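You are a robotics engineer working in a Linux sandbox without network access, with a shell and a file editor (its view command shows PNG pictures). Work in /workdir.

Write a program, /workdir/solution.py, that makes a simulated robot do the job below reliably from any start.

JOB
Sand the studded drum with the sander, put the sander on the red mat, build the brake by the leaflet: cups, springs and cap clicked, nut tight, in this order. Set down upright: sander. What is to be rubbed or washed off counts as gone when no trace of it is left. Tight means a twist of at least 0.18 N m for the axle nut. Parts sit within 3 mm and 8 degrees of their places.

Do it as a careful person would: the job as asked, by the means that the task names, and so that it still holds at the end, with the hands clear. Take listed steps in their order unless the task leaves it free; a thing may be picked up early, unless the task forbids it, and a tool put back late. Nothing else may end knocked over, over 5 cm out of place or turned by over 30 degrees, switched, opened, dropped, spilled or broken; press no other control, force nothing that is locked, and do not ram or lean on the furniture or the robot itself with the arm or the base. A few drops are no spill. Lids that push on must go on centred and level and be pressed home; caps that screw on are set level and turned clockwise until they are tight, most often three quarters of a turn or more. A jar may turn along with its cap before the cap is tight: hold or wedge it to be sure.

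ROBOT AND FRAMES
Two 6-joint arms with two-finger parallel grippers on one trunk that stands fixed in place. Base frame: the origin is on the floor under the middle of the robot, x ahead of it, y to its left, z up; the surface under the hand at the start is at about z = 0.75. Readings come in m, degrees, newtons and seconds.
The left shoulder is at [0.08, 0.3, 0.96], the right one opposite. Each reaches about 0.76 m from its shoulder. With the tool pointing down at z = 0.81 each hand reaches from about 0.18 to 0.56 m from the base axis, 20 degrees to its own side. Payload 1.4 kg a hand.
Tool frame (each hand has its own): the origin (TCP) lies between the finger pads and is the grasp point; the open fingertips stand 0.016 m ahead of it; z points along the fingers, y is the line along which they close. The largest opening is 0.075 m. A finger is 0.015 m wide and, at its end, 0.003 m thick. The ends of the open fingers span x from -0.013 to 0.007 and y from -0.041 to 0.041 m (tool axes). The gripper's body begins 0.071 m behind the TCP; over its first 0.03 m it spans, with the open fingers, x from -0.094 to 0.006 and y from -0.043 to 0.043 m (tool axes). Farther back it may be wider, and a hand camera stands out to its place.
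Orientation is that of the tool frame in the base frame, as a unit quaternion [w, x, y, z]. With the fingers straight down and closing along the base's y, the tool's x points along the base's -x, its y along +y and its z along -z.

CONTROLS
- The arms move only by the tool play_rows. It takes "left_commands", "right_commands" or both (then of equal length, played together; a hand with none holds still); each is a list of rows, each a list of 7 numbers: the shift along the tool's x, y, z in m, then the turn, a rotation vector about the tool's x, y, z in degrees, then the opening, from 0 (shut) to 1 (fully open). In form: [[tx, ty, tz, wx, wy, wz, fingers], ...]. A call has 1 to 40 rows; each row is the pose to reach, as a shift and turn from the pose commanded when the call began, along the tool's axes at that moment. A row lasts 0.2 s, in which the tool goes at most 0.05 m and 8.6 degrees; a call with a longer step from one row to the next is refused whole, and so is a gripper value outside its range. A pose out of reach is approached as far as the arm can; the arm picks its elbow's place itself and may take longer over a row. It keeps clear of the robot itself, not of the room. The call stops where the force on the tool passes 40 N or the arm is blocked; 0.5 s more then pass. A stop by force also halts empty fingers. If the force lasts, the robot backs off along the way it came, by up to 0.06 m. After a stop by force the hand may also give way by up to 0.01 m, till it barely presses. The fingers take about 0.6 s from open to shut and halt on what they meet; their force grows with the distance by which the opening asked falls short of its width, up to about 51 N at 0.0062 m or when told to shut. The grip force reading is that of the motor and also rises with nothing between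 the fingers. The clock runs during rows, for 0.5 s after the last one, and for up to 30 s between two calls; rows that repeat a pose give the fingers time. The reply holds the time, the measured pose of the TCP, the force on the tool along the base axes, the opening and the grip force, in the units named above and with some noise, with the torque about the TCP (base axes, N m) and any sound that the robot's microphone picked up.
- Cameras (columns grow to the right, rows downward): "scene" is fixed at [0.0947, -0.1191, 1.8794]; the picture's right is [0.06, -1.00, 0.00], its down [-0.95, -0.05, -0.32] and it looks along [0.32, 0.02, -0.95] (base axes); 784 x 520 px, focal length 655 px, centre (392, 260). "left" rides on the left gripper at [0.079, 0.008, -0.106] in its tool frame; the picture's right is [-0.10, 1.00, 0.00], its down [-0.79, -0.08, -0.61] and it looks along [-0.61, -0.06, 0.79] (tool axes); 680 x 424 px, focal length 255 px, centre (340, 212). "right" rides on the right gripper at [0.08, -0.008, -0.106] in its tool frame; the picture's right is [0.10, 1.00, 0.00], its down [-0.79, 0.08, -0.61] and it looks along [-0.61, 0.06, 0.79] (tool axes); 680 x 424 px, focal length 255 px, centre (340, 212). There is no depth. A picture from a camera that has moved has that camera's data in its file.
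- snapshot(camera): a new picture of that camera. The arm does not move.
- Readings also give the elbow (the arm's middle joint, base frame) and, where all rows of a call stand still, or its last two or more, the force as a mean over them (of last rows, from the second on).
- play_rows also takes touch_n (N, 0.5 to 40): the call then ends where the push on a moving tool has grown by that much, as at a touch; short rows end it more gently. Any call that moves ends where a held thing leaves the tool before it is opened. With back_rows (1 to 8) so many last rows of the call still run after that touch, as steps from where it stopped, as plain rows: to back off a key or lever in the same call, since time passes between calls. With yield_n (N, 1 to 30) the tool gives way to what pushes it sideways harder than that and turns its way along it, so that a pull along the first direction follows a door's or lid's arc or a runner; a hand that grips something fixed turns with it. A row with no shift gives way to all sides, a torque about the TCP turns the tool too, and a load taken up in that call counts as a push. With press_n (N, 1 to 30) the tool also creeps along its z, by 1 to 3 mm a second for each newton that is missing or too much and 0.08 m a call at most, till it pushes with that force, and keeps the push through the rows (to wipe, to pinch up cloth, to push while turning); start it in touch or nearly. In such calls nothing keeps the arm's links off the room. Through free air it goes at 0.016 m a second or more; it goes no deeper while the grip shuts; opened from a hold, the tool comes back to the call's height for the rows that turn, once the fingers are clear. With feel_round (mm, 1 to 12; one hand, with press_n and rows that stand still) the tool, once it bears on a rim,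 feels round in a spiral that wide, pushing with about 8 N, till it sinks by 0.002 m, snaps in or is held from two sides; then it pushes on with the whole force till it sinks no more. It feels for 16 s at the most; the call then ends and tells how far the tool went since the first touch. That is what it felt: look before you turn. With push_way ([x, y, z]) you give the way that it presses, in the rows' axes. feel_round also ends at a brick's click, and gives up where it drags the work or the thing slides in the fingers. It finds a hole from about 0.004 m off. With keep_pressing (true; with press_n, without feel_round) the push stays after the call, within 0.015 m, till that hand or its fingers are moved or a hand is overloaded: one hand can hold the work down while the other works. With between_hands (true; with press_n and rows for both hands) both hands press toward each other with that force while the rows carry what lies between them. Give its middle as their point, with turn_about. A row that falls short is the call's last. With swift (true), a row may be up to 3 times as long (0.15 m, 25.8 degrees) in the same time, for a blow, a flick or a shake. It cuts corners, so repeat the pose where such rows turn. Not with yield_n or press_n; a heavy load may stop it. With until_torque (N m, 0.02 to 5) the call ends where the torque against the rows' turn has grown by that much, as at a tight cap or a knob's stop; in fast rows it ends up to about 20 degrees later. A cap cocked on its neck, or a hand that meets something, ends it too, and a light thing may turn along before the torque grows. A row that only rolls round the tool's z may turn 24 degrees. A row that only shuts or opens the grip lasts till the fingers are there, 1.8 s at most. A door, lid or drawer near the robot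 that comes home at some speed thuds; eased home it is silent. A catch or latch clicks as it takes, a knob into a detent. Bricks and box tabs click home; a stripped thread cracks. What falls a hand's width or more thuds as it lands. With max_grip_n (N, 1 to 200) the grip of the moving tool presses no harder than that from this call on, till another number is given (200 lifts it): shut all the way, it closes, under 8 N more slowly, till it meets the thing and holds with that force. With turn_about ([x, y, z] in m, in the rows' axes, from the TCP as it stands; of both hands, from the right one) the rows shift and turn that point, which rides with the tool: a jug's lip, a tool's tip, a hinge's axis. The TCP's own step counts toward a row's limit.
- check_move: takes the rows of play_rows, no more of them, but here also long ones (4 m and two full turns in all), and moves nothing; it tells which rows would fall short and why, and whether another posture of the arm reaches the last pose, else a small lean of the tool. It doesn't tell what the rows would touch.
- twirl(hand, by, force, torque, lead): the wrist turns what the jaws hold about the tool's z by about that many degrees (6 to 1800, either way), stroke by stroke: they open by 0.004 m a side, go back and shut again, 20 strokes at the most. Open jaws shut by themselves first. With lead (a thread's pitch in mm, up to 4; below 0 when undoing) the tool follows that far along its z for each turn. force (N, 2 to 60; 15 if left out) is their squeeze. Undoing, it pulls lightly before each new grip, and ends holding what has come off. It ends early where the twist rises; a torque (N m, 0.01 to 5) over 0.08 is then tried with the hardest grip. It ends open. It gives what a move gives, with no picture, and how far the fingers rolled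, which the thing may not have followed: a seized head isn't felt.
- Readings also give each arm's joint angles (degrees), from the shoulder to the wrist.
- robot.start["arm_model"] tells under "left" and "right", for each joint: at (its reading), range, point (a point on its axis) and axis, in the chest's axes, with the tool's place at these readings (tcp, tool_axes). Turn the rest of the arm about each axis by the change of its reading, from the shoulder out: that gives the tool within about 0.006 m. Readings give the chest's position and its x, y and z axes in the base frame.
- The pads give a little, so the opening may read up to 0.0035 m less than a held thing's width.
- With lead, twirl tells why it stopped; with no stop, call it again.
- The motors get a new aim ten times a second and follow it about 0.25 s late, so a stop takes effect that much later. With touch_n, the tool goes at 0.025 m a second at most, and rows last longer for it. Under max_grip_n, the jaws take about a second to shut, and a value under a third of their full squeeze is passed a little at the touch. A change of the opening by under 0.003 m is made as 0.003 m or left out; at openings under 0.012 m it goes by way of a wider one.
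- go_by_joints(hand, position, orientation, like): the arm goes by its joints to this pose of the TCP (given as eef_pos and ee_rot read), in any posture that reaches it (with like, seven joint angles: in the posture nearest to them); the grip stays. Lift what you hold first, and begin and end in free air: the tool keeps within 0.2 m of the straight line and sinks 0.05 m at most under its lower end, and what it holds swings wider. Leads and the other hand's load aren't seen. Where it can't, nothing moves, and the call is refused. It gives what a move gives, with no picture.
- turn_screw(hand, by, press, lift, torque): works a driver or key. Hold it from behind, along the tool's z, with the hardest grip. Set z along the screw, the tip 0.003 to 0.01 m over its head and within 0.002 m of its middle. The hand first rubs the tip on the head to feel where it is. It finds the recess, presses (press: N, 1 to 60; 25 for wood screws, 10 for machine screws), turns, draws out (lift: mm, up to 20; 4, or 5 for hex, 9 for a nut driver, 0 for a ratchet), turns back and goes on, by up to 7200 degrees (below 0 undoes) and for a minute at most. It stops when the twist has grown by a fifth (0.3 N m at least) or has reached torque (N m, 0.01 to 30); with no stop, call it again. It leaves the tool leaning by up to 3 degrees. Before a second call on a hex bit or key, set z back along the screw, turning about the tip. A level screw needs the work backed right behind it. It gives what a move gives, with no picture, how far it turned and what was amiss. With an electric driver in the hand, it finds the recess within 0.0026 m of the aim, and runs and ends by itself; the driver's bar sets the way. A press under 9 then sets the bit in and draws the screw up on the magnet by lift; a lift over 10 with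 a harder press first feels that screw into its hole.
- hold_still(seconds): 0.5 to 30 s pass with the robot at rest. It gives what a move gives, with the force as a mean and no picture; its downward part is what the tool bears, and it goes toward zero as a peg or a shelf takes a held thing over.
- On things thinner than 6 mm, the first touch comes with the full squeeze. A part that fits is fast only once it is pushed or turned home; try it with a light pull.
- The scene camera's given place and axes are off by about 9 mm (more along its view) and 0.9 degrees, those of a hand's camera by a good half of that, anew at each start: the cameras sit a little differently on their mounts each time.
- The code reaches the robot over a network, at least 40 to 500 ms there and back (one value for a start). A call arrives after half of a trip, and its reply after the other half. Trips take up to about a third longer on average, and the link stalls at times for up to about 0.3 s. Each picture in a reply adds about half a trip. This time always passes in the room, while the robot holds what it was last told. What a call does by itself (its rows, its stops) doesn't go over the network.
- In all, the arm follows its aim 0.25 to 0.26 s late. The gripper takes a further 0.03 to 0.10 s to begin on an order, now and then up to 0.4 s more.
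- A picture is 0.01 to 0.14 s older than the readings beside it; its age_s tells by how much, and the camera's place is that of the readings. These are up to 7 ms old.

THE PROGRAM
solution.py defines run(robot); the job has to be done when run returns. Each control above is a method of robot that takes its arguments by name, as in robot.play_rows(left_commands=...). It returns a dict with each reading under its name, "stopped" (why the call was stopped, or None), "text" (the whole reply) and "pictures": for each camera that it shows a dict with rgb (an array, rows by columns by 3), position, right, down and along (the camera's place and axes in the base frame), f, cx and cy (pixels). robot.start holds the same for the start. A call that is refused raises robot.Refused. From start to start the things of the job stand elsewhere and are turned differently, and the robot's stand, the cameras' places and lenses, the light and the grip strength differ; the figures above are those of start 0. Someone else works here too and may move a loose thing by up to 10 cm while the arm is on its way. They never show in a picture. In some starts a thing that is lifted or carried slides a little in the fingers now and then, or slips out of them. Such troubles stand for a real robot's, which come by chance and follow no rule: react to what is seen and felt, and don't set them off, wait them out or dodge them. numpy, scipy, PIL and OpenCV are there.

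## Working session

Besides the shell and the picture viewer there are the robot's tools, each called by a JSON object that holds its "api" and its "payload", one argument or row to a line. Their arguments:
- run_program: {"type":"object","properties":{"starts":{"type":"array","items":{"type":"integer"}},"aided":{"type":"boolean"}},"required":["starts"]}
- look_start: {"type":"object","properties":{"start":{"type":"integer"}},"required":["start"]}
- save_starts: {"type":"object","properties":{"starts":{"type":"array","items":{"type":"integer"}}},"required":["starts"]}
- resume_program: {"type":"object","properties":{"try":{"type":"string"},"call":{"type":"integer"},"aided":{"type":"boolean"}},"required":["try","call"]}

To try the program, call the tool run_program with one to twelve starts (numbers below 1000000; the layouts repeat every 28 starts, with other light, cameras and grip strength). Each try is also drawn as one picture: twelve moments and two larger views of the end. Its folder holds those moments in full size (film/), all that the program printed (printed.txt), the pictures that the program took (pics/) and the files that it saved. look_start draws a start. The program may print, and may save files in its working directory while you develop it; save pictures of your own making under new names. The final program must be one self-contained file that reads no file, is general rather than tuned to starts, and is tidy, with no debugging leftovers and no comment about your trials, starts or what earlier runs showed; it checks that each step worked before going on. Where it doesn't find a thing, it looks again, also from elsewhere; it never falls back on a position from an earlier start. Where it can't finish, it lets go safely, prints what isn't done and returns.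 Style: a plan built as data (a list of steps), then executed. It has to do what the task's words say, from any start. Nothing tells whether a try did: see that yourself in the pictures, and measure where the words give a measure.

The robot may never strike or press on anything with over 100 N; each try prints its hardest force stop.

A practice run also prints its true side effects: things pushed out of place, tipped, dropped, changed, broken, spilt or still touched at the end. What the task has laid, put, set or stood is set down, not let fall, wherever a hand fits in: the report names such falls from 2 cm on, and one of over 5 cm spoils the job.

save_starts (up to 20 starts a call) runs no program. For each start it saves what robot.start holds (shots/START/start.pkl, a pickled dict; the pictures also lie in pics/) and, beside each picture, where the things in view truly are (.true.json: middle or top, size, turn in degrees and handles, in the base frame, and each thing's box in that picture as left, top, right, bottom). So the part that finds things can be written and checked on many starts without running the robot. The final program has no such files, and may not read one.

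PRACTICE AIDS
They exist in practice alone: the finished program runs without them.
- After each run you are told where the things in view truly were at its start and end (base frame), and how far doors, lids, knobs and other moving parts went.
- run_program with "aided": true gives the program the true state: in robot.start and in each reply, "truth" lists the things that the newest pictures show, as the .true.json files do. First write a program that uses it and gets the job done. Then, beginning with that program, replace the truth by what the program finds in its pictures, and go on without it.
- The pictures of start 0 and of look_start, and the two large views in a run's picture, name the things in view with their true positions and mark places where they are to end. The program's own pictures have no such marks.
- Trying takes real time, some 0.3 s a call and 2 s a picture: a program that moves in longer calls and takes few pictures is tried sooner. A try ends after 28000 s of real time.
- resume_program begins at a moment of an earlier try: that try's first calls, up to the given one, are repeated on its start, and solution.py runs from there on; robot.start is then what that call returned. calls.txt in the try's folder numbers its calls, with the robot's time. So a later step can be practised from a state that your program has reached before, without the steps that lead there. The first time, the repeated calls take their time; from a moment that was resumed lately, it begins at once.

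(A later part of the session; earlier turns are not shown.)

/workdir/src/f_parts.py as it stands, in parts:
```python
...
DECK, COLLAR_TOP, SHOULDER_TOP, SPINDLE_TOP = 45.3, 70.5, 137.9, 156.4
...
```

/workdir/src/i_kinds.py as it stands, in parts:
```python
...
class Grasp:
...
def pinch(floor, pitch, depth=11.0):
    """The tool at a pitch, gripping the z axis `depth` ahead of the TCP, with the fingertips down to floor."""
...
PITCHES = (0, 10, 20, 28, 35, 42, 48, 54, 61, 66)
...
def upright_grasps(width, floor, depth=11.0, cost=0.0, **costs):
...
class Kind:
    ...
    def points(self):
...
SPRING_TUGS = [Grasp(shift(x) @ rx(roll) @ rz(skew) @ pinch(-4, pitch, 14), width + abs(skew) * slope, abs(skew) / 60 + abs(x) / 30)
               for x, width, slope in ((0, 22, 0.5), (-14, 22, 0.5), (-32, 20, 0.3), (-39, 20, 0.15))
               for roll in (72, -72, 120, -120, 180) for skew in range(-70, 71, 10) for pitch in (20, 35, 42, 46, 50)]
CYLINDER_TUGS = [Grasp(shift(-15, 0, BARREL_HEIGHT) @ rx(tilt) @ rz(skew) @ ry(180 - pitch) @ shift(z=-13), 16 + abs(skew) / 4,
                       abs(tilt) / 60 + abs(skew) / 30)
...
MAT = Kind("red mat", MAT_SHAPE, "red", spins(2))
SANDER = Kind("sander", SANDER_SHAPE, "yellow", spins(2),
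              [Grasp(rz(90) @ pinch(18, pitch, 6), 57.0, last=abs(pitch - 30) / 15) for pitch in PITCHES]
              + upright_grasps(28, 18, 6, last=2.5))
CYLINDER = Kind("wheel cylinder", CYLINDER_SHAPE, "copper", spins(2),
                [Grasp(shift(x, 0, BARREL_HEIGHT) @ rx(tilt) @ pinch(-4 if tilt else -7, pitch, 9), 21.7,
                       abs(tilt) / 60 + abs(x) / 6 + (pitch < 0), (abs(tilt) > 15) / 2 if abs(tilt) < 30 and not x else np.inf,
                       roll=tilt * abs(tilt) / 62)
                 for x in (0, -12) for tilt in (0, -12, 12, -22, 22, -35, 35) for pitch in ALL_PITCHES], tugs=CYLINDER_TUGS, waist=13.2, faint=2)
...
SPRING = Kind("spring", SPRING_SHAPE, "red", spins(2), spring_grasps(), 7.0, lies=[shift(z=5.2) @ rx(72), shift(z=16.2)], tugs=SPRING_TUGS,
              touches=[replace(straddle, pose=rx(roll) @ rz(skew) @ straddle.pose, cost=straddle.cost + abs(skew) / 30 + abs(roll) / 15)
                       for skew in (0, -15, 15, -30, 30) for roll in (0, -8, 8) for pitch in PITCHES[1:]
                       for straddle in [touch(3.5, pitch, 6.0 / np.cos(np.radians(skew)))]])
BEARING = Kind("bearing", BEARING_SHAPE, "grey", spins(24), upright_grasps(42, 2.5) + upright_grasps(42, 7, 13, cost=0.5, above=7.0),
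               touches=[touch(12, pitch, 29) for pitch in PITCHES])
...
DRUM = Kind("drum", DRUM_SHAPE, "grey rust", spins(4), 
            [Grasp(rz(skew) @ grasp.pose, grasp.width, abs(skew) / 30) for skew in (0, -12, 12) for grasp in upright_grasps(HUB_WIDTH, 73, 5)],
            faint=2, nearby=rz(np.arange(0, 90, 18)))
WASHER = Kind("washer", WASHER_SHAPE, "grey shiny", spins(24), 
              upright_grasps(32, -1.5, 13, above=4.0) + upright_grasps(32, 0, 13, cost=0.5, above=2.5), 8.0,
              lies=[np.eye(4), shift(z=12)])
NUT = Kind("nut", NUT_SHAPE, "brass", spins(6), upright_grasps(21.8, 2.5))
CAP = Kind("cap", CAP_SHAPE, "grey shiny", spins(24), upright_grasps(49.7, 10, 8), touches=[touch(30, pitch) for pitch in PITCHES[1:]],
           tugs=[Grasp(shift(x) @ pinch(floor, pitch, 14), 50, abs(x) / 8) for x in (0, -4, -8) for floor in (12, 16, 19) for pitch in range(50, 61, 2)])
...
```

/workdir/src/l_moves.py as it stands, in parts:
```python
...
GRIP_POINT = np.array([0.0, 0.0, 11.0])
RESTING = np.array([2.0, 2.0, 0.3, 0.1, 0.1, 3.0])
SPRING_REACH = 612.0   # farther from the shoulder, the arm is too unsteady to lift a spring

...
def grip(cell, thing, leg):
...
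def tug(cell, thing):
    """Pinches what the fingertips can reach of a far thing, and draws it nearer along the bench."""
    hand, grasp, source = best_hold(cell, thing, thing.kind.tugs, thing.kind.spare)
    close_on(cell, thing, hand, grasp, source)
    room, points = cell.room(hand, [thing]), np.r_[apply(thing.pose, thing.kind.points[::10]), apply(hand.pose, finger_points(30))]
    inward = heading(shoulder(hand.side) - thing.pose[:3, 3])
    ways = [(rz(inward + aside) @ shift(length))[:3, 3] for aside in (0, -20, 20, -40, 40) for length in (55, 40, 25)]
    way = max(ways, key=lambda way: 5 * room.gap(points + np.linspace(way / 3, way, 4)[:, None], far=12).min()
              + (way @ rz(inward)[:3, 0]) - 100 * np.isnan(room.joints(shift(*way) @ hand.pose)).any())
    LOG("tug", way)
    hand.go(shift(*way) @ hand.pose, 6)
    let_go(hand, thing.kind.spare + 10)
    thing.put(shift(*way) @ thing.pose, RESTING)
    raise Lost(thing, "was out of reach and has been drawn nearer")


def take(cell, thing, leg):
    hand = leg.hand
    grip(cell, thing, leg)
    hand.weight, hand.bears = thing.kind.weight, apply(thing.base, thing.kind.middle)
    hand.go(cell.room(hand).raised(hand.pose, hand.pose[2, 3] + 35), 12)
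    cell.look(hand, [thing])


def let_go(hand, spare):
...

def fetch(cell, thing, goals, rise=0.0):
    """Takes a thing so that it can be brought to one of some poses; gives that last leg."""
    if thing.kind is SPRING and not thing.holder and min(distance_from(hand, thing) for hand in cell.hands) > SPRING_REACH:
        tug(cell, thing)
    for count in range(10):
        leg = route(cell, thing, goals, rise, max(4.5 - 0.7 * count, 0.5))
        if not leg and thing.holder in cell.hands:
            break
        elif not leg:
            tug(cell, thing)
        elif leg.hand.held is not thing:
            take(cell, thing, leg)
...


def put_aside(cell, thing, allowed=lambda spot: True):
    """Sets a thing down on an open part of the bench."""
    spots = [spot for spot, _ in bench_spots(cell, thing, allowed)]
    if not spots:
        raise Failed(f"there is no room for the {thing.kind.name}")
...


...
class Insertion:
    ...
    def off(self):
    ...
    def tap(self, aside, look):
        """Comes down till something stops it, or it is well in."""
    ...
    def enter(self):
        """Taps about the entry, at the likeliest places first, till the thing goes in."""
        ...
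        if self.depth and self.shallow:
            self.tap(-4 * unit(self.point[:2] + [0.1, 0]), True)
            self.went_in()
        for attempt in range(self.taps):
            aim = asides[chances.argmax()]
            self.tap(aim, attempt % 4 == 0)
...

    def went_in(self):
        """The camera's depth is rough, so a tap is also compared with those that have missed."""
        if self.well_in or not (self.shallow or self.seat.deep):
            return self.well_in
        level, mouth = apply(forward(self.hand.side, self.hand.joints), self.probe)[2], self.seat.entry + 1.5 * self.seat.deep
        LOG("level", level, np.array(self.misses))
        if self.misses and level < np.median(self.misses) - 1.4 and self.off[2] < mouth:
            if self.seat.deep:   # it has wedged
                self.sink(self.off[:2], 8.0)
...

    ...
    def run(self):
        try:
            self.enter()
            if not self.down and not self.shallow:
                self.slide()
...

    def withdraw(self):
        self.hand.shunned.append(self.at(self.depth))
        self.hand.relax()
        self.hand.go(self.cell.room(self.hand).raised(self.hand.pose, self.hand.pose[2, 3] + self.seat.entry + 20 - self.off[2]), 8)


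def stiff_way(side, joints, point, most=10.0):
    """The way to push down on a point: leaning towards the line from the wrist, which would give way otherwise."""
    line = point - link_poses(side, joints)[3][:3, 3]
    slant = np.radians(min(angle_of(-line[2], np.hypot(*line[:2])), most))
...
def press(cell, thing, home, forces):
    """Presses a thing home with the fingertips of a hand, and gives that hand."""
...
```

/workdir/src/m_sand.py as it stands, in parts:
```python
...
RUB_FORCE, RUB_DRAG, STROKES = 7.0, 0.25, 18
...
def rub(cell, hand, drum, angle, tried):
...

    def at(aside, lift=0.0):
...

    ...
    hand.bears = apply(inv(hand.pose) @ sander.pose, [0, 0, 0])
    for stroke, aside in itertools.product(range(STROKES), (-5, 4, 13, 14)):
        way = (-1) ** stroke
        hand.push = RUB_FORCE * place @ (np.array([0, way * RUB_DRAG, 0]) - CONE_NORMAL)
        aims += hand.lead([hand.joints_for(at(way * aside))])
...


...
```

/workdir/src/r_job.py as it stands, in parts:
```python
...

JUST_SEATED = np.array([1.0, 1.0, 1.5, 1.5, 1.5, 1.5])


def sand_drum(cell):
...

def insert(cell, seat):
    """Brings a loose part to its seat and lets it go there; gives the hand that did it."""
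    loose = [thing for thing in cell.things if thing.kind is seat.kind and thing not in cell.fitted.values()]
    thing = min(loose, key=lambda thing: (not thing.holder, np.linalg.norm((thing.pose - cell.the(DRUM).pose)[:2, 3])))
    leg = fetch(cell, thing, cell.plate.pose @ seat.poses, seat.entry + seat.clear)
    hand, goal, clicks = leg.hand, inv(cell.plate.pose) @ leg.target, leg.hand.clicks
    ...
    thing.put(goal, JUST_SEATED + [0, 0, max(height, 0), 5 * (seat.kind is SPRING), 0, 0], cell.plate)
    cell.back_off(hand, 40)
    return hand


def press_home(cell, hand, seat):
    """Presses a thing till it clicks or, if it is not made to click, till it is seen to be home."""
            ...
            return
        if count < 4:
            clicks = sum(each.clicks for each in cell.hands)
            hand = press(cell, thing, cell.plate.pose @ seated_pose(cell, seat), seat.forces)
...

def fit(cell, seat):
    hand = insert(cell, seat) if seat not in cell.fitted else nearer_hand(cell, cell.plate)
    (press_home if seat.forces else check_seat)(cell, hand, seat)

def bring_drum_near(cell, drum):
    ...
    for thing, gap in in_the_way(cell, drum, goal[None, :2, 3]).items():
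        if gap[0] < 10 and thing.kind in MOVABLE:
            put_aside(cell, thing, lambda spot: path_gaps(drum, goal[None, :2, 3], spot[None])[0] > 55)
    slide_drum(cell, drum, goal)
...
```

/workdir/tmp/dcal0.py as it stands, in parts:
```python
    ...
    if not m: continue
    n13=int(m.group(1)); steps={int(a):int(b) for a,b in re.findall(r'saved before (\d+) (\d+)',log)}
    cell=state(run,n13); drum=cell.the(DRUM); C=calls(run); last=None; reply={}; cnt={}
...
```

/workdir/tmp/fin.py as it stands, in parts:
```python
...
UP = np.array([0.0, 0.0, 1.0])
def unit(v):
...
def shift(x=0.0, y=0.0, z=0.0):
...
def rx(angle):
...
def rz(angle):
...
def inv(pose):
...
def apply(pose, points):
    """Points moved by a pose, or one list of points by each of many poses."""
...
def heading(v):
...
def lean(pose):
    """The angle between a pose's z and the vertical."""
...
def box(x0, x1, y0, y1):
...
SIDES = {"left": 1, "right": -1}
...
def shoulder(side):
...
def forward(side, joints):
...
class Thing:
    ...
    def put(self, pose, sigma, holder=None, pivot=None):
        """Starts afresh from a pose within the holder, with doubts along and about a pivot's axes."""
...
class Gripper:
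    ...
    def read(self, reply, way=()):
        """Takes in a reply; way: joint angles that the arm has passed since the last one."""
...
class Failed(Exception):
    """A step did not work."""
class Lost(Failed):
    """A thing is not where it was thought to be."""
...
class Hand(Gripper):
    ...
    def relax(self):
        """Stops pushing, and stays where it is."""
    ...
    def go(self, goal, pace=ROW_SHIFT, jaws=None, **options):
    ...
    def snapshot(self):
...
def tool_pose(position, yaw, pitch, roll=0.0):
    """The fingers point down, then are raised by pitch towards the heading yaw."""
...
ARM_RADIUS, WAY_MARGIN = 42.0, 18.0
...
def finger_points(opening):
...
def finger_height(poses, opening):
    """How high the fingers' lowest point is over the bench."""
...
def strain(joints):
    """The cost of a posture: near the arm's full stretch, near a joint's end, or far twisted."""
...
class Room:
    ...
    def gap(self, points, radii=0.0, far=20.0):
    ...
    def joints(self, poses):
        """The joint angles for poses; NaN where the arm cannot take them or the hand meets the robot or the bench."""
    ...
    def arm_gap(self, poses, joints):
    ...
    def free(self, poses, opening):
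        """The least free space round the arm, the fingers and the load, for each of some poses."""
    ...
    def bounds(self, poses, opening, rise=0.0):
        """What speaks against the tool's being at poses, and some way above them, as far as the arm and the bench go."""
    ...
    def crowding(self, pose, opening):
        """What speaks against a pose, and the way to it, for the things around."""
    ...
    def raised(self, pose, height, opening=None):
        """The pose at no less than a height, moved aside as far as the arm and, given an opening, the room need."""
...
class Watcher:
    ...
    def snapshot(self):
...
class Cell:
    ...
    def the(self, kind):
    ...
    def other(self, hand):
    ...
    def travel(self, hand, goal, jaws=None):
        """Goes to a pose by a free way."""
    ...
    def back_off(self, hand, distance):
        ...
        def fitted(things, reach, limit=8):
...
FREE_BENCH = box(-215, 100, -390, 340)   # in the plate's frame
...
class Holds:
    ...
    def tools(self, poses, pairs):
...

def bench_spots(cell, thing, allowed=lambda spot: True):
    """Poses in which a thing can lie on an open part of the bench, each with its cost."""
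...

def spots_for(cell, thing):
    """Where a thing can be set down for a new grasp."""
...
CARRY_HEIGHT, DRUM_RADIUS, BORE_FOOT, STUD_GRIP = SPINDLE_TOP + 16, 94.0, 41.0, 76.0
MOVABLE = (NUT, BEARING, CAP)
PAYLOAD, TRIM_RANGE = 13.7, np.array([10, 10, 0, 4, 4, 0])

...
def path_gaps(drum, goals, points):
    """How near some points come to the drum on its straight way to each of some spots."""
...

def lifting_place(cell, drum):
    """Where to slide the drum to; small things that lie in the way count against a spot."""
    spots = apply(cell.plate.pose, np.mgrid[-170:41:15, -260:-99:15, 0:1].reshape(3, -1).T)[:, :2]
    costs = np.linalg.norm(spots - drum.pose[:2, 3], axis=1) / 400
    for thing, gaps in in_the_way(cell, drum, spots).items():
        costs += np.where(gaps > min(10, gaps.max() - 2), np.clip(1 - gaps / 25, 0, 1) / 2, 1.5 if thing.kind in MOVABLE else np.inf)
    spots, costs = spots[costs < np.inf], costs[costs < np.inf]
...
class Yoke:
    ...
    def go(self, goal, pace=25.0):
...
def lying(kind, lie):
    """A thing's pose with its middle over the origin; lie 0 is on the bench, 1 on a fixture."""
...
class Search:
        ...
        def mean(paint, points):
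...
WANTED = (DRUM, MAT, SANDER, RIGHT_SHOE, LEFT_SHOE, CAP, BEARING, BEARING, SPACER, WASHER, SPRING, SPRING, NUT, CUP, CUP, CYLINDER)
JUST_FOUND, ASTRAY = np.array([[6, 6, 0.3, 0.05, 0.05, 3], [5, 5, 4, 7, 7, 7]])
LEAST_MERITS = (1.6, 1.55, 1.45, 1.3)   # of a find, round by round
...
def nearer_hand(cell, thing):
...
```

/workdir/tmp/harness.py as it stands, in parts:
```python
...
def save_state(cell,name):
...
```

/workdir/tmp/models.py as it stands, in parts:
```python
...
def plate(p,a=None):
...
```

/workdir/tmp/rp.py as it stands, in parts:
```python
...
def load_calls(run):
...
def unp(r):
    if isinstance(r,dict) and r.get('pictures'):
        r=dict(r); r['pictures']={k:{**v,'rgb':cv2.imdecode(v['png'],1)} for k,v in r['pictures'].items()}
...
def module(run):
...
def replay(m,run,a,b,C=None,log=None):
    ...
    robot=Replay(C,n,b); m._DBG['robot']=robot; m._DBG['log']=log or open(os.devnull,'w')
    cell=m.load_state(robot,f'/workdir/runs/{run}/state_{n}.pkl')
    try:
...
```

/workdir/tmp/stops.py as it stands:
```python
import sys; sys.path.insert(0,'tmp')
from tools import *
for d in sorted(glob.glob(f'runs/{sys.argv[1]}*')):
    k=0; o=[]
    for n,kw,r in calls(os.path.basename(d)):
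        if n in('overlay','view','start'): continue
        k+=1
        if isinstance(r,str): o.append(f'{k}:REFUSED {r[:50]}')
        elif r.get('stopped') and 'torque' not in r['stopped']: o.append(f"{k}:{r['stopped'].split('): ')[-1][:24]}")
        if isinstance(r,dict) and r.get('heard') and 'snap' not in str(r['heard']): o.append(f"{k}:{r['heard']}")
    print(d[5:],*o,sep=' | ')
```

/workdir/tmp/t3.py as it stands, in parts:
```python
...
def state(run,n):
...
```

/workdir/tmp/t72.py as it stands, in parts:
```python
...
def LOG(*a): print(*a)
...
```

View /workdir/tmp/m1.png

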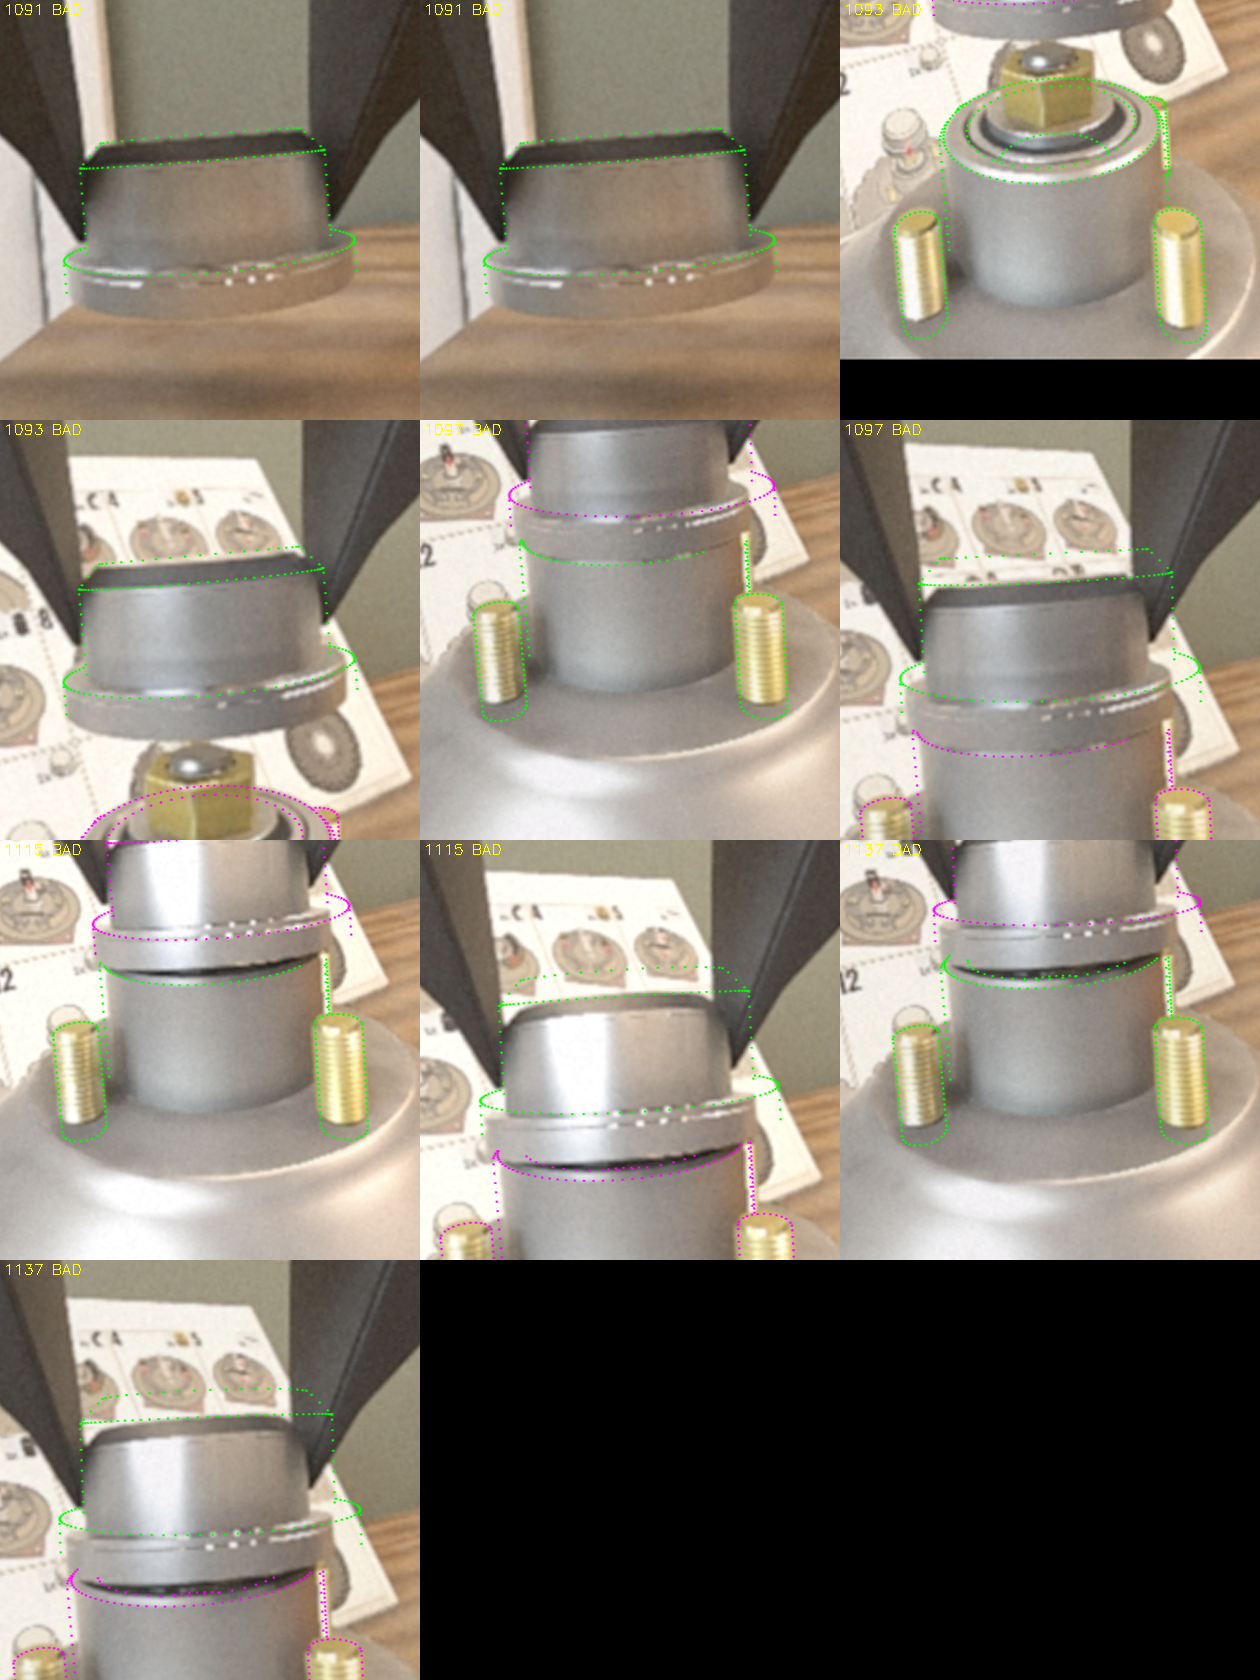

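```bash
cd /workdir; df -h /workdir | tail -1; mkdir -p tmp/held; cat > tmp/t82.py <<'E'
import sys; sys.path.insert(0,'tmp')
from rp import *
import time,re
os.chdir('tmp/held')
for RUN in sorted(os.path.basename(r) for r in glob.glob('/workdir/runs/%s_*'%sys.argv[1])):
    m=module(RUN); old=m.Cell.look; C=load_calls(RUN)
    def look(self,hand,things,reach=0,picture=None,**kw):
        picture=picture or hand.snapshot()
        if hand.held in things and hand.held.kind not in(m.DRUM,m.SANDER):
            R=self.robot; n=R.n
            self.case=dict(side=hand.side,things=[self.things.index(t) for t in things],reach=reach,png=cv2.imencode('.png',picture.rgb)[1],pic={k:v for k,v in C[n][2]['pictures'][hand.side].items() if k!='png'},truth=R.truth,run=RUN,n=n)
            m.save_state(self,''); os.rename(f'state_{n}.pkl',f'{RUN}_{n}.pkl'); del self.case
        return old(self,hand,things,reach,picture,**kw)
    m.Cell.look=look
    S=[(int(a),int(b)) for a,b in re.findall(r'saved before (\d+) (\d+)',open(f'/workdir/runs/{RUN}/log.txt').read())]
    for (k,a),(_,b) in zip(S,S[1:]+[(0,10**6)]):
        if k in (3,4,6,8,10,11,13,14,15,17):
            try: replay(m,RUN,a,min(b,a+(130 if k in(3,17) else 45)),C)
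            except Exception as e: print(RUN,k,repr(e))
    print(RUN,'done',flush=True)
E
export OMP_NUM_THREADS=1; (python tmp/t82.py 069 > tmp/t82a.log 2>&1 &); (python tmp/t82.py '06[78]' > tmp/t82b.log 2>&1 &) ; sleep 5; echo
```

```text
/dev/vda        252G   14G   68G  17% /
```

```bash
cd /workdir; python tmp/stops.py 069 | cut -c1-220 | head -40; for s in 59 62 65 94; do tmp/lg 069_$s 60 150 'rub' 130 | paste - - | cut -c1-200; echo; done
```

```text
069_start56
069_start57 | 124:the arm was blocked; the | 383:the held thing left the  | 761:the held thing left the  | 1550:the held thing left the 
069_start59 | 124:the force on the tool pa | 134:the force on the tool pa | 174:the force on the tool pa
069_start62 | 108:the force on the tool pa | 544:the arm was blocked; the | 545:the arm was blocked; the | 546:the arm was blocked; the | 547:the arm was blocked; the | 548:the arm was blocked; the | 549:the arm was bloc
069_start64 | 402:the held thing left the  | 713:the held thing left the 
069_start65 | 110:the force on the tool pa
069_start67 | 211:the held thing left the  | 1070:the held thing left the 
069_start72
069_start74
069_start76 | 133:the force on the tool pa
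069_start79
069_start94
[112] rub 22.5 36.2 36 10 -15	[116] rubbed None T[500,-48,48]/147/0
[116] rub 67.5 0.7 36 30 -30	[120] rubbed None T[501,-48,48]/146/0
[120] rub 112.5 1.9 60 20 -15	[124] rubbed stopped in row 17 (right hand): the force on the tool passed its limit at 51 N (the readings are from after the stop)
[125] rub 157.5 13.5 54 0 0	[130] rubbed None T[508,-44,48]/146/0
[130] rub 202.5 2.0 36 0 75	[134] rubbed stopped in row 7 (right hand): the force on the tool passed its limit at 40 N (the readings are from after the stop);
[135] rub 247.5 13.1 30 -10 45	[140] rubbed None T[512,-38,48]/147/0
[140] rub 292.5 43.3 36 0 15	[145] rubbed None T[512,-38,48]/147/0
[145] rub 337.5 53.3 42 0 0	

[86] rub 22.5 41.5 30 0 0	[91] rubbed None T[525,-188,48]/90/0
[91] rub 67.5 24.9 24 10 -15	[95] rubbed None T[525,-188,48]/90/0
[95] rub 112.5 1.4 18 10 -75	[100] rubbed None T[525,-189,48]/89/0
[100] rub 157.5 4.6 30 -10 -90	[105] rubbed None T[526,-189,48]/89/0
[105] rub 202.5 22.7 48 0 0	[108] rubbed stopped in row 5 (right hand): the force on the tool passed its limit at 40 N (the readings are from after the stop);
[109] rub 247.5 1.3 36 0 75	[114] rubbed None T[526,-187,48]/89/0
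[114] rub 292.5 6.5 30 -20 30	[119] rubbed None T[527,-186,48]/89/0
[119] rub 337.5 31.6 24 0 15	[124] rubbed None T[526,-186,48]/89/0
[128] rub 202.5 9.5 30 20 90	[132] rubbed None T[534,-188,48]/90/0

[82] rub 22.5 36.0 24 0 -15	[87] rubbed None T[511,-270,48]/-90/0
[87] rub 67.5 12.7 24 20 -30	[91] rubbed None T[518,-283,48]/-95/0
[91] rub 112.5 0.6 24 10 -75	[96] rubbed None T[518,-285,48]/-94/0
[96] rub 157.5 14.0 24 -10 -90	[101] rubbed None T[518,-286,48]/-94/0
[101] rub 202.5 9.2 30 20 90	[105] rubbed None T[518,-286,48]/-94/0
[105] rub 247.5 1.1 30 0 75	[110] rubbed stopped in row 3 (right hand): the force on the tool passed its limit at 40 N (the readings are from after the stop);
[111] rub 292.5 4.0 24 -20 30	[116] rubbed None T[520,-283,48]/-93/0
[116] rub 337.5 28.5 24 0 15	[121] rubbed None T[520,-283,48]/-93/0

[85] rub 22.5 46.7 36 0 0	[90] rubbed None T[531,-201,48]/92/0
[90] rub 67.5 28.0 30 10 -15	[94] rubbed None T[531,-201,48]/92/0
[94] rub 112.5 1.5 18 10 -75	[99] rubbed None T[532,-202,48]/92/0
[99] rub 157.5 2.1 54 0 -45	[104] rubbed None T[532,-202,48]/92/0
[104] rub 202.5 19.0 48 0 15	[109] rubbed None T[536,-200,48]/91/0
[109] rub 247.5 0.3 54 -20 30	[114] rubbed None T[568,-188,48]/97/0
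[114] rub 292.5 9.9 30 -20 30	[118] FAILED sand the drum the drum is not where it should be sand_drum:2885 rub:2057
```

```bash
cd /workdir; tmp/lg 069_59 165 178 . 150; python tmp/raw.py 069_start59 171 176 | cut -c1-330; tmp/lg 069_76 126 136 . 150;  python tmp/raw.py 069_start76 131 134 | cut -c1-330; cat tmp/t82a.log tmp/t82b.log | tail
```

```text
[165] moved r 25 0.4 3.8
[166] look r drum:0.66/275 f0.80 s1.4 
[166] tint [-19] [36]
[166] saved before 2 166
[166] STEP 2 put the sander on the red mat t 234.5 cpu 63.8
[166] route sander 0.2 1 r1@[453 22 144]:0.0 r1@[309 -126 5]:0.2
[167] moved r 19 0.3 2.1
[168] look r red mat:0.82/104 f0.77 s1.3 
[169] moved r 2 0.3 4.0
[170] look r sander:0.74/159 f0.78 s1.4 
[174] down [-2.5 -1.1 0.5] [0.1 -0.4 0.2]
171 play_r r [303, -126, 37] q[34, 12, 0, 143, -1, 85, -6] o57 F[1, 0, 1]  
172 play_r r [305, -126, 36] q[33, 12, 0, 143, -2, 85, -6] o57 F[-2, -1, -1]  
173 play_r r [306, -126, 37] q[33, 12, 0, 143, -2, 85, -6] o57 F[0, 0, -2]  
174 play_r r [305, -127, 34] q[34, 13, 0, 143, -2, 85, -6] o57 F[0, 0, 0]  stopped in row 2 (right hand): the force on the tool passed its limit at 40 N (the readings are from
175 play_r r [305, -128, 34] q[33, 13, 0, 143, -2, 85, -6] o57 F[-1, -2, 6]  
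176 play_r r [306, -127, 34] q[33, 13, 0, 143, -2, 85, -6] o69 F[0, 0, 1]  
[126] moved r 7 0.5 3.0
[127] look r drum:0.65/389 f0.82 s1.5 
[127] tint [-99,-99,-12,-12,0,3,7,8] [0,0,3,36,36,36,36,23]
[127] saved before 2 127
[127] STEP 2 put the sander on the red mat t 222.0 cpu 54.0
[127] route sander -0.1 1 r1@[507 -395 142]:0.0 r1@[311 -420 5]:-0.1
[128] moved r 12 0.2 1.5
[129] look r red mat:0.81/76 f0.81 s0.9 
[130] moved r 2 0.6 3.2
[131] look r sander:0.77/156 f0.74 s1.9 
[133] down [-2.2 1.7 0.6] [-0.2 -0.7 0.3]
131 snapshot right
132 play_r r [307, -419, 40] q[-27, 22, 0, 126, 29, 90, 4] o57 F[1, 1, 1]  
133 play_r r [307, -418, 36] q[-27, 22, 0, 126, 28, 89, 4] o57 F[0, -1, 0]  stopped in row 2 (right hand): the force on the tool passed its limit at 40 N (the readings are from
134 play_r r [306, -419, 36] q[-27, 22, 0, 126, 28, 90, 4] o57 F[-1, 1, 5]  
069_start56 done
067_start30 done
```

```bash
cd /workdir; tmp/e <<'E'
sub('l_moves','''def take(cell, thing, leg):
    hand = leg.hand
    grip(cell, thing, leg)
    hand.weight, hand.bears = thing.kind.weight, apply(thing.base, thing.kind.middle)
    hand.go(cell.room(hand).raised(hand.pose, hand.pose[2, 3] + 35), 12)
    cell.look(hand, [thing])
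''','''def height_on_spindle(cell, thing):
    """How high up the spindle a thing is; infinite if it is elsewhere."""
    place = apply(inv(cell.plate.pose), thing.pose[:3, 3])
    return place[2] if np.hypot(*place[:2]) < 12 else np.inf


def threaded(cell, thing):
    return height_on_spindle(cell, thing) < SHOULDER_TOP - 4


def take(cell, thing, leg):
    hand = leg.hand
    grip(cell, thing, leg)
    hand.weight, hand.bears = thing.kind.weight, apply(thing.base, thing.kind.middle)
    if not threaded(cell, thing):
        hand.go(cell.room(hand).raised(hand.pose, hand.pose[2, 3] + 35), 12)
    cell.look(hand, [thing])
''')
sub('l_moves','''def fetch(cell, thing, goals, rise=0.0):''','''def unload(cell, hand):
    """Lays down a thing that hangs so badly in the hand that it cannot be set down as it should stand."""
    thing, room = hand.held, cell.room(hand)
    middle = apply(inv(hand.pose) @ thing.pose, thing.kind.middle)
    poses, costs = [], []
    for (place, cost), yaw, pitch, roll in itertools.product(open_places(cell, thing), (-30, 0, 30), PITCHES, range(-90, 91, 45)):
        pose = tool_pose([0, 0, 0], heading(place - shoulder(hand.side)) + yaw, pitch, roll)
        lowest = apply(pose, np.r_[room.load, finger_points(hand.opening + thing.kind.spare)])[:, 2].min()
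        poses.append(shift(*(place - apply(pose, middle))[:2], -lowest) @ pose)
        costs.append(cost + apply(poses[-1], middle)[2] / 3)
    poses = np.array(poses)
    costs = costs + strain(room.joints(poses)) + np.where(room.free(shift(z=8) @ poses, hand.opening) > 5, 0, np.inf)
    if costs.min() == np.inf:
        raise Failed(f"there is no room for the {thing.kind.name}")
    cell.travel(hand, shift(z=30) @ poses[costs.argmin()])
    hand.go(poses[costs.argmin()], 4)
    let_go(hand, thing.kind.spare)
    thing.put(thing.pose, ASTRAY)
    raise Lost(thing, "hung badly in the hand and has been laid down")


def fetch(cell, thing, goals, rise=0.0):''')
sub('l_moves','''        if not leg and thing.holder in cell.hands:
            break
''','''        if not leg and thing.holder in cell.hands:
            unload(cell, thing.holder)
''')
sub('l_moves','''def put_aside(cell, thing, allowed=lambda spot: True):
    """Sets a thing down on an open part of the bench."""
    spots = [spot for spot, _ in bench_spots(cell, thing, allowed)]
''','''def put_aside(cell, thing):
    """Sets a thing down on an open part of the bench, if it can be, out of the drum's way."""
    drum, middle = cell.the(DRUM), apply(cell.plate.pose, [[*LIFTING_AREA.mean(0), 0]])[:, :2]
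    spots = (bench_spots(cell, thing, lambda spot: drum.holder or path_gaps(drum, middle, spot[None, :2])[0] > 70)
             or bench_spots(cell, thing))
    spots = [spot for spot, _ in spots]
''')
sub('l_moves','''            self.tap(-4 * unit(self.point[:2] + [0.1, 0]), True)
            self.went_in()
''','''            self.tap(-4 * unit(self.point[:2] + [0.1, 0]), True)
            if self.went_in():
                return
''')
sub('l_moves','''        if self.well_in or not (self.shallow or self.seat.deep):
            return self.well_in
        level, mouth = apply(forward(self.hand.side, self.hand.joints), self.probe)[2], self.seat.entry + 1.5 * self.seat.deep
''','''        level, mouth = apply(forward(self.hand.side, self.hand.joints), self.probe)[2], self.seat.entry + 1.5 * self.seat.deep
        if self.well_in and level < min(self.misses, default=np.inf) - 0.3 or not (self.shallow or self.seat.deep):
            return self.well_in
''')
sub('l_moves','''            self.enter()
            if not self.down and''','''            if not threaded(self.cell, self.thing):
                self.enter()
            if not self.down and''')
sub('l_moves','''    def withdraw(self):
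        self.hand.shunned.append(self.at(self.depth))
        self.hand.relax()
''','''    def withdraw(self):
        """Draws the thing out; one that has jammed on the spindle is left there for a fresh grip."""
        self.hand.shunned.append(self.at(self.depth))
        if self.seat.deep and self.well_in:
            place = shift(z=self.off[2]) @ self.goal
            let_go(self.hand, self.seat.spare)
            return self.thing.put(place, JUST_SEATED + [0, 0, 3, 0, 0, 0], self.cell.plate)
        self.hand.relax()
''')
sub('l_moves','''RESTING = np.array([2.0, 2.0, 0.3, 0.1, 0.1, 3.0])
''','''RESTING, JUST_SEATED, ASTRAY = np.array([[2, 2, 0.3, 0.1, 0.1, 3], [1, 1, 1.5, 1.5, 1.5, 1.5], [5, 5, 4, 7, 7, 7]])   # doubts
''')
sub('r_job','''JUST_SEATED = np.array([1.0, 1.0, 1.5, 1.5, 1.5, 1.5])

''','')
sub('q_survey','''JUST_FOUND, ASTRAY = np.array([[6, 6, 0.3, 0.05, 0.05, 3], [5, 5, 4, 7, 7, 7]])''','''JUST_FOUND = np.array([6, 6, 0.3, 0.05, 0.05, 3])''')
cut('k_route','def bench_spots(','def spots_for(','''def open_places(cell, thing, allowed=lambda place: True):
    """Places on the bench that have room for a thing, each with its cost."""
    others = np.concatenate([apply(other.pose, other.kind.points[::4])[:, :2] for other in cell.things if other is not thing])
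    size = np.linalg.norm(thing.kind.points - thing.kind.middle, axis=1).max()
    low, high = FREE_BENCH[0] + size / 3, FREE_BENCH[2] - size / 3
    grid = apply(cell.plate.pose, np.mgrid[low[0]:high[0]:15, low[1]:high[1]:15, 0:1].reshape(3, -1).T) * [1, 1, 0]
    space = cKDTree(others).query(grid[:, :2])[0] - size
    reach = np.min([np.abs(np.linalg.norm((grid - shoulder(side))[:, :2], axis=1) - 380) for side in SIDES], 0)
    costs, places = np.clip(1 - space / 45, 0, None), []
    for k in np.argsort(costs + reach / 400):
        if space[k] > 8 and len(places) < 10 and all(np.linalg.norm(grid[k] - place) > 70 for place, _ in places) and allowed(grid[k]):
            places.append((grid[k], costs[k]))
    return places


def bench_spots(cell, thing, allowed=lambda place: True):
    """Poses in which a thing can lie on an open part of the bench, each with its cost."""
    yaws = np.arange(0, 360 / (2 if thing.kind in (CYLINDER, SANDER) else 1), 30) if len(thing.kind.turns) < 4 else [0]
    return [(shift(*place) @ rz(yaw) @ lying(thing.kind, 0), cost) for place, cost in open_places(cell, thing, allowed) for yaw in yaws]


''')
sub('n_drum','''MOVABLE = (NUT, BEARING, CAP)
''','''LIFTING_AREA = box(-170, 41, -260, -99)   # in the plate's frame
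''')
sub('n_drum','''    spots = apply(cell.plate.pose, np.mgrid[-170:41:15, -260:-99:15, 0:1].reshape(3, -1).T)[:, :2]''',
'''    low, high = LIFTING_AREA[[0, 2]]
    spots = apply(cell.plate.pose, np.mgrid[low[0]:high[0]:15, low[1]:high[1]:15, 0:1].reshape(3, -1).T)[:, :2]''')
sub('n_drum','''1.5 if thing.kind in MOVABLE else np.inf)''','''1.5 if movable(cell, thing) else np.inf)''')
sub('n_drum','''def lifting_place(cell, drum):''','''def movable(cell, thing):
    return bool(thing.kind.grasps) and np.linalg.norm((thing.pose - cell.the(MAT).pose)[:2, 3]) > 30


def lifting_place(cell, drum):''')
sub('r_job','''        if gap[0] < 10 and thing.kind in MOVABLE:
            put_aside(cell, thing, lambda spot: path_gaps(drum, goal[None, :2, 3], spot[None])[0] > 55)''',
'''        if gap[0] < 10 and movable(cell, thing):
            put_aside(cell, thing, goal[:2, 3])''')
sub('l_moves','''def put_aside(cell, thing):
    """Sets a thing down on an open part of the bench, if it can be, out of the drum's way."""
    drum, middle = cell.the(DRUM), apply(cell.plate.pose, [[*LIFTING_AREA.mean(0), 0]])[:, :2]
    spots = (bench_spots(cell, thing, lambda spot: drum.holder or path_gaps(drum, middle, spot[None, :2])[0] > 70)
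''','''def put_aside(cell, thing, goal=None):
    """Sets a thing down on an open part of the bench, if it can be, off the drum's way to a goal."""
    drum, goal = cell.the(DRUM), apply(cell.plate.pose, [*LIFTING_AREA.mean(0), 0])[:2] if goal is None else goal
    spots = (bench_spots(cell, thing, lambda spot: drum.holder or path_gaps(drum, goal[None], spot[None, :2])[0] > 55)
''')
sub('r_job','''def insert(cell, seat):
    """Brings a loose part to its seat and lets it go there; gives the hand that did it."""
    loose = [thing for thing in cell.things if thing.kind is seat.kind and thing not in cell.fitted.values()]
    thing = min(loose, key=lambda thing: (not thing.holder, np.linalg.norm((thing.pose - cell.the(DRUM).pose)[:2, 3])))
''','''def insert(cell, seat, thing):
    """Brings a loose part to its seat and lets it go there; gives the hand that did it."""
''')
sub('r_job','''        if count < 4:
            clicks''','''        if count and seat.captive and not has_entered(cell, seat, thing):
            del cell.fitted[seat]
            break
        if count < 4:
            clicks''')
sub('r_job','''def press_home(cell, hand, seat):''','''def has_entered(cell, seat, thing):
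    """Whether a thing is so far down the spindle that it needs no more than a press."""
    return height_on_spindle(cell, thing) - seat.poses[0, 2, 3] < (seat.entry - seat.bite if seat.forces else 2.5)


def press_home(cell, hand, seat):''')
sub('r_job','''    hand = insert(cell, seat) if seat not in cell.fitted else nearer_hand(cell, cell.plate)
''','''    hand = nearer_hand(cell, cell.plate)
    if seat not in cell.fitted:
        thing = min((thing for thing in cell.things if thing.kind is seat.kind and thing not in cell.fitted.values()),
                    key=lambda thing: (not thing.holder, height_on_spindle(cell, thing), np.linalg.norm((thing.pose - cell.the(DRUM).pose)[:2, 3])))
        if seat.captive and thing.holder not in cell.hands and has_entered(cell, seat, thing):   # it has slipped in
            thing.put(seat.poses[0], JUST_SEATED, cell.plate)
            cell.fitted[seat] = thing
        else:
            hand = insert(cell, seat, thing)
''')
sub('r_job','''            cell.back_off(hand, 40)


def empty_hands''','''            cell.back_off(hand, 40 * (cell.room(hand).free(hand.pose[None], hand.opening)[0] < WAY_MARGIN))


def empty_hands''')
sub('i_kinds','''upright_grasps(32, 0, 13, cost=0.5, above=2.5), 8.0,''','''upright_grasps(32, 0, 13, cost=0.5, above=2.5)
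              + upright_grasps(32, -1.5, 13, cost=1.0, above=7.0), 8.0,''')
sub('m_sand','''    for stroke, aside in itertools.product(range(STROKES), (-5, 4, 13, 14)):
        way = (-1) ** stroke
        hand.push = RUB_FORCE * place''','''    for row, (stroke, aside) in enumerate(itertools.product(range(STROKES), (-5, 4, 13, 14))):
        way = (-1) ** stroke
        hand.push = min(row + 1, RUB_FORCE) * place''')
E
grep -n "MOVABLE" src/*.py; cat tmp/t82a.log tmp/t82b.log | grep done; ls tmp/held | wc -l
```

```text
069_start56 done
069_start57 done
069_start59 done
067_start30 done
067_start32 done
067_start33 done
221
```

```bash
cd /workdir; tmp/e <<'E'
sub('l_moves','''        level, mouth = apply(forward(self.hand.side, self.hand.joints), self.probe)[2], self.seat.entry + 1.5 * self.seat.deep
        if self.well_in and level < min(self.misses, default=np.inf) - 0.3 or not (self.shallow or self.seat.deep):
            return self.well_in
''','''        if self.well_in or not (self.shallow or self.seat.deep):
            return self.well_in
        level, mouth = apply(forward(self.hand.side, self.hand.joints), self.probe)[2], self.seat.entry + 1.5 * self.seat.deep
''')
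sub('i_kinds','''for skew in range(-70, 71, 10) for pitch in (20, 35, 42, 46, 50)]
''','''for skew in range(-50, 51, 10) for pitch in (20, 35, 42, 46, 50)]
SPRING_TUGS += [Grasp(shift(-33) @ rx(roll) @ rz(skew) @ shift(14) @ pinch(-4.3, pitch, 14), 0, 1.5 + abs(abs(skew) - 90) / 60)   # raking its wire
                for roll in (72, -72, 120, -120, 180) for skew in (*range(60, 121, 10), *range(-120, -59, 10)) for pitch in (35, 42, 46, 50)]
''')
sub('l_moves','''    LOG("tug", way)
''','''    LOG("tug", way, grasp.width)
    hand.push = -2 * UP * (finger_height(hand.pose, hand.opening) < 3)
''')
E
cat tmp/t72.py; grep -n saved runs/069_start72/log.txt | tail -2;  tmp/lg 069_72 385 455 'choose|tug|again|FAILED|took|route' 150
```

```text
from t3 import *
import t3
def LOG(*a): print(*a)
import tools, vw
tools.LOG=LOG; vw.LOG=LOG
cell=state('069_start72',399)
sp=min([t for t in cell.things if t.kind is SPRING],key=lambda t:t.pose[1,3])
print(sp.pose.round(2), cell.plate.pose[:3,3])
rooms={h:cell.room(h,[sp]) for h in cell.hands}
P=[(x,roll,skew,pitch) for x in (0,-14,-32,-39) for roll in (72,-72,120,-120,180) for skew in range(-70,71,10) for pitch in (20,35,42,46,50)]
h=cell.hands[0]; R=rooms[h]; out=[]
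for p,g in zip(P,SPRING_TUGS):
    for t in SPRING.turns:
        T=sp.pose@t@g.pose; op=min(g.width+7,75)
        b=R.bounds(T[None],np.array([op]))[0]
        if b<np.inf: out.append((b+g.cost,R.crowding(T,op),p,finger_height(T,op),heading(T[:3,2]),R.arm_gap(T,R.joints(T)),R.joints(T)))
for o in sorted(out,key=lambda o:o[0])[:30]: print(*[np.round(a,1) if not isinstance(a,tuple) else a for a in o])
396:[364] saved before 7 364
423:[399] saved before 8 399
[399] choose 3.4 left 141.3
[410] took spring left off [-0.6 2 -0.8 -0.5 0.2 0.1] opening 0.0 [-4 0.4 5.6]
[410] tug [-31.3 45.3 0 ]
[413] FAILED click the far spring in the spring was out of reach and has been drawn nearer fit:2979 insert:2941 fetch:1755 tug:1706
[421] again 0 spring False 2.15 [683.5 129.3 4 ]
[421] choose 3.8 left 141.3
[431] took spring left off [-0.3 1 -0.8 -0.4 0.1 0.3] opening 0.0 [0.8 -0.2 6.1]
[431] tug [-31.2 45.3 0 ]
[434] FAILED click the far spring in the spring was out of reach and has been drawn nearer fit:2979 insert:2941 fetch:1755 tug:1706
[442] again 0 spring False 2.06 [688.7 128.4 4.1]
[442] choose 3.3 left 145.9
[449] took spring left off [-0.4 0.4 -0.6 -0.2 0.1 0.2] opening 0.0 [-0.3 0.6 5.9]
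[449] tug [-31.3 45.2 0 ]
[452] FAILED click the far spring in the spring was out of reach and has been drawn nearer fit:2979 insert:2941 fetch:1755 tug:1706
```

```bash
cd /workdir; cat > tmp/t72.py <<'E'
from t3 import *
import t3
def LOG(*a): print(*a)
import tools, vw
tools.LOG=LOG; vw.LOG=LOG
cell=state('069_start72',399)
sp=min([t for t in cell.things if t.kind is SPRING],key=lambda t:t.pose[1,3])
print(sp.pose.round(2), cell.plate.pose[:3,3])
rooms={h:cell.room(h,[sp]) for h in cell.hands}
out=[]
for h in cell.hands:
  R=rooms[h]
  for g in SPRING_TUGS:
    for t in SPRING.turns:
        T=sp.pose@t@g.pose; op=min(g.width+7,75)
        b=R.bounds(T[None],np.array([op]))[0]
        if b<np.inf: out.append((b+g.cost,R.crowding(T,op),g.width,apply(T,GRIP_POINT),lean(T),finger_height(T,op),heading(T[:3,2]),R.arm_gap(T,R.joints(T)),R.joints(T)))
for o in sorted(out,key=lambda o:o[0]+o[1])[:12]: print(*[np.round(a,1) if not isinstance(a,tuple) else a for a in o])
E
OMP_NUM_THREADS=1 python -c "import sys; sys.path.insert(0,'tmp'); exec(open('tmp/t72.py').read())"
```

```text
[[ -0.04   0.31  -0.95 678.  ]
 [ -1.    -0.01   0.04 127.32]
 [ -0.     0.95   0.31   4.91]
 [  0.     0.     0.     1.  ]] [545.72  71.81   0.03]
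2.5 0.9 0 [690.5 155.7   8. ] 138.0 0.6 -22.4 8.0 [11.4 71.6 49.4 18.  82.6 -8.2]
3.0 0.6 0 [689.5 153.9   8. ] 138.0 0.6 -32.4 10.6 [ 10.1  73.5  45.2  21.9  75.3 -16.9]
2.9 1.2 35.0 [677.9 160.6   8.3] 138.0 0.9 -42.4 5.9 [  8.3  72.3  47.   24.4  67.9 -26.7]
3.1 1.2 27.5 [678.1 167.6   8.3] 138.0 0.9 -42.4 5.8 [  7.6  72.1  47.4  24.5  67.5 -27.3]
4.2 1.2 32.0 [678.1 160.9   8.3] 138.0 0.9 -52.4 6.0 [  7.1  78.9  32.7  36.4  61.6 -36.9]
3.7 1.7 42.0 [677.4 142.9   8.3] 138.0 0.9 -52.4 5.8 [  8.9  79.6  31.5  36.1  62.6 -35.2]
4.4 1.2 26.0 [678.4 167.9   8.3] 138.0 0.9 -52.4 5.9 [  6.4  78.8  32.9  36.6  61.2 -37.6]
3.0 inf 37.0 [676.9 129.4   8.3] 130.0 0.9 -62.4 -12.8 [  7.5  80.2  33.5  32.2  51.2 -42.4]
3.5 inf 42.0 [676.8 128.9   8.3] 138.0 0.9 -52.4 6.7 [ 10.3  80.4  29.9  36.3  63.3 -33.9]
2.0 inf 42.0 [676.7 129.    8.3] 134.0 0.9 -52.4 -3.5 [  9.5  74.8  43.4  24.9  60.7 -32.8]
1.5 inf 42.0 [676.6 129.1   8.3] 130.0 0.9 -52.4 -13.7 [  8.8  71.7  52.2  15.7  58.1 -31.5]
1.9 inf 47.0 [676.5 128.7   8.3] 138.0 0.9 -42.4 10.6 [ 11.5  73.6  44.5  24.6  69.9 -23.9]
```

```bash
cd /workdir; cat tmp/t82a.log tmp/t82b.log | grep -E "done|mism|Error" | tr '\n' ';' | cut -c1-1200; ls tmp/held | wc -l; python tmp/slips.py 067 2>&1 | tail -30 | cut -c1-200
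```

```text
069_start56 done;069_start57 done;069_start59 done;069_start62 done;067_start30 done;067_start32 done;067_start33 done;067_start35 done;
291
067_start32 516 l   moved  z 94 None
067_start40 200 l dt 1.4 w 5 moved [ 2  0 37] z 79 None
068_start68 618 r dt 19.2 w 9 moved [11 11 86] z 163 None
069_start57 383 l dt 5.9 w 21 moved [ 18 -25  49] z 77 None
069_start57 761 l dt 8.4 w 8 moved [-18 -47  64] z 82 None
069_start57 1550 l dt 4.3 w 49 moved [ 11  -1 128] z 155 None
069_start62 551 r dt 45.1 w 41 moved [127 -41 112] z 142 None
069_start62 581 l dt 3.8 w 41 moved [ 5  5 81] z 185 None
069_start62 656 l dt 3.9 w 41 moved [ 1  2 85] z 188 None
069_start62 707 l dt 4.1 w 41 moved [ 2  2 84] z 186 None
069_start62 823 l dt 3.9 w 41 moved [ 4  1 90] z 191 None
069_start62 889 l dt 4.4 w 41 moved [ 1  2 72] z 176 None
069_start62 949 l dt 4.4 w 41 moved [ 2  1 80] z 182 None
069_start62 999 l dt 3.7 w 41 moved [ 1  2 78] z 180 None
069_start62 1025 l dt 3.6 w 41 moved [ 1  1 83] z 184 None
069_start64 402 l dt 1.9 w 8 moved [ 0  0 36] z 59 None
069_start64 713 r dt 8.4 w 9 moved [12 11 63] z 143 None
069_start67 211 l dt 1.7 w 5 moved [ 4  0 38] z 71 None
069_start67 1070 l dt 1.7 w 49 moved [ 2  1 38] z 56 None
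```

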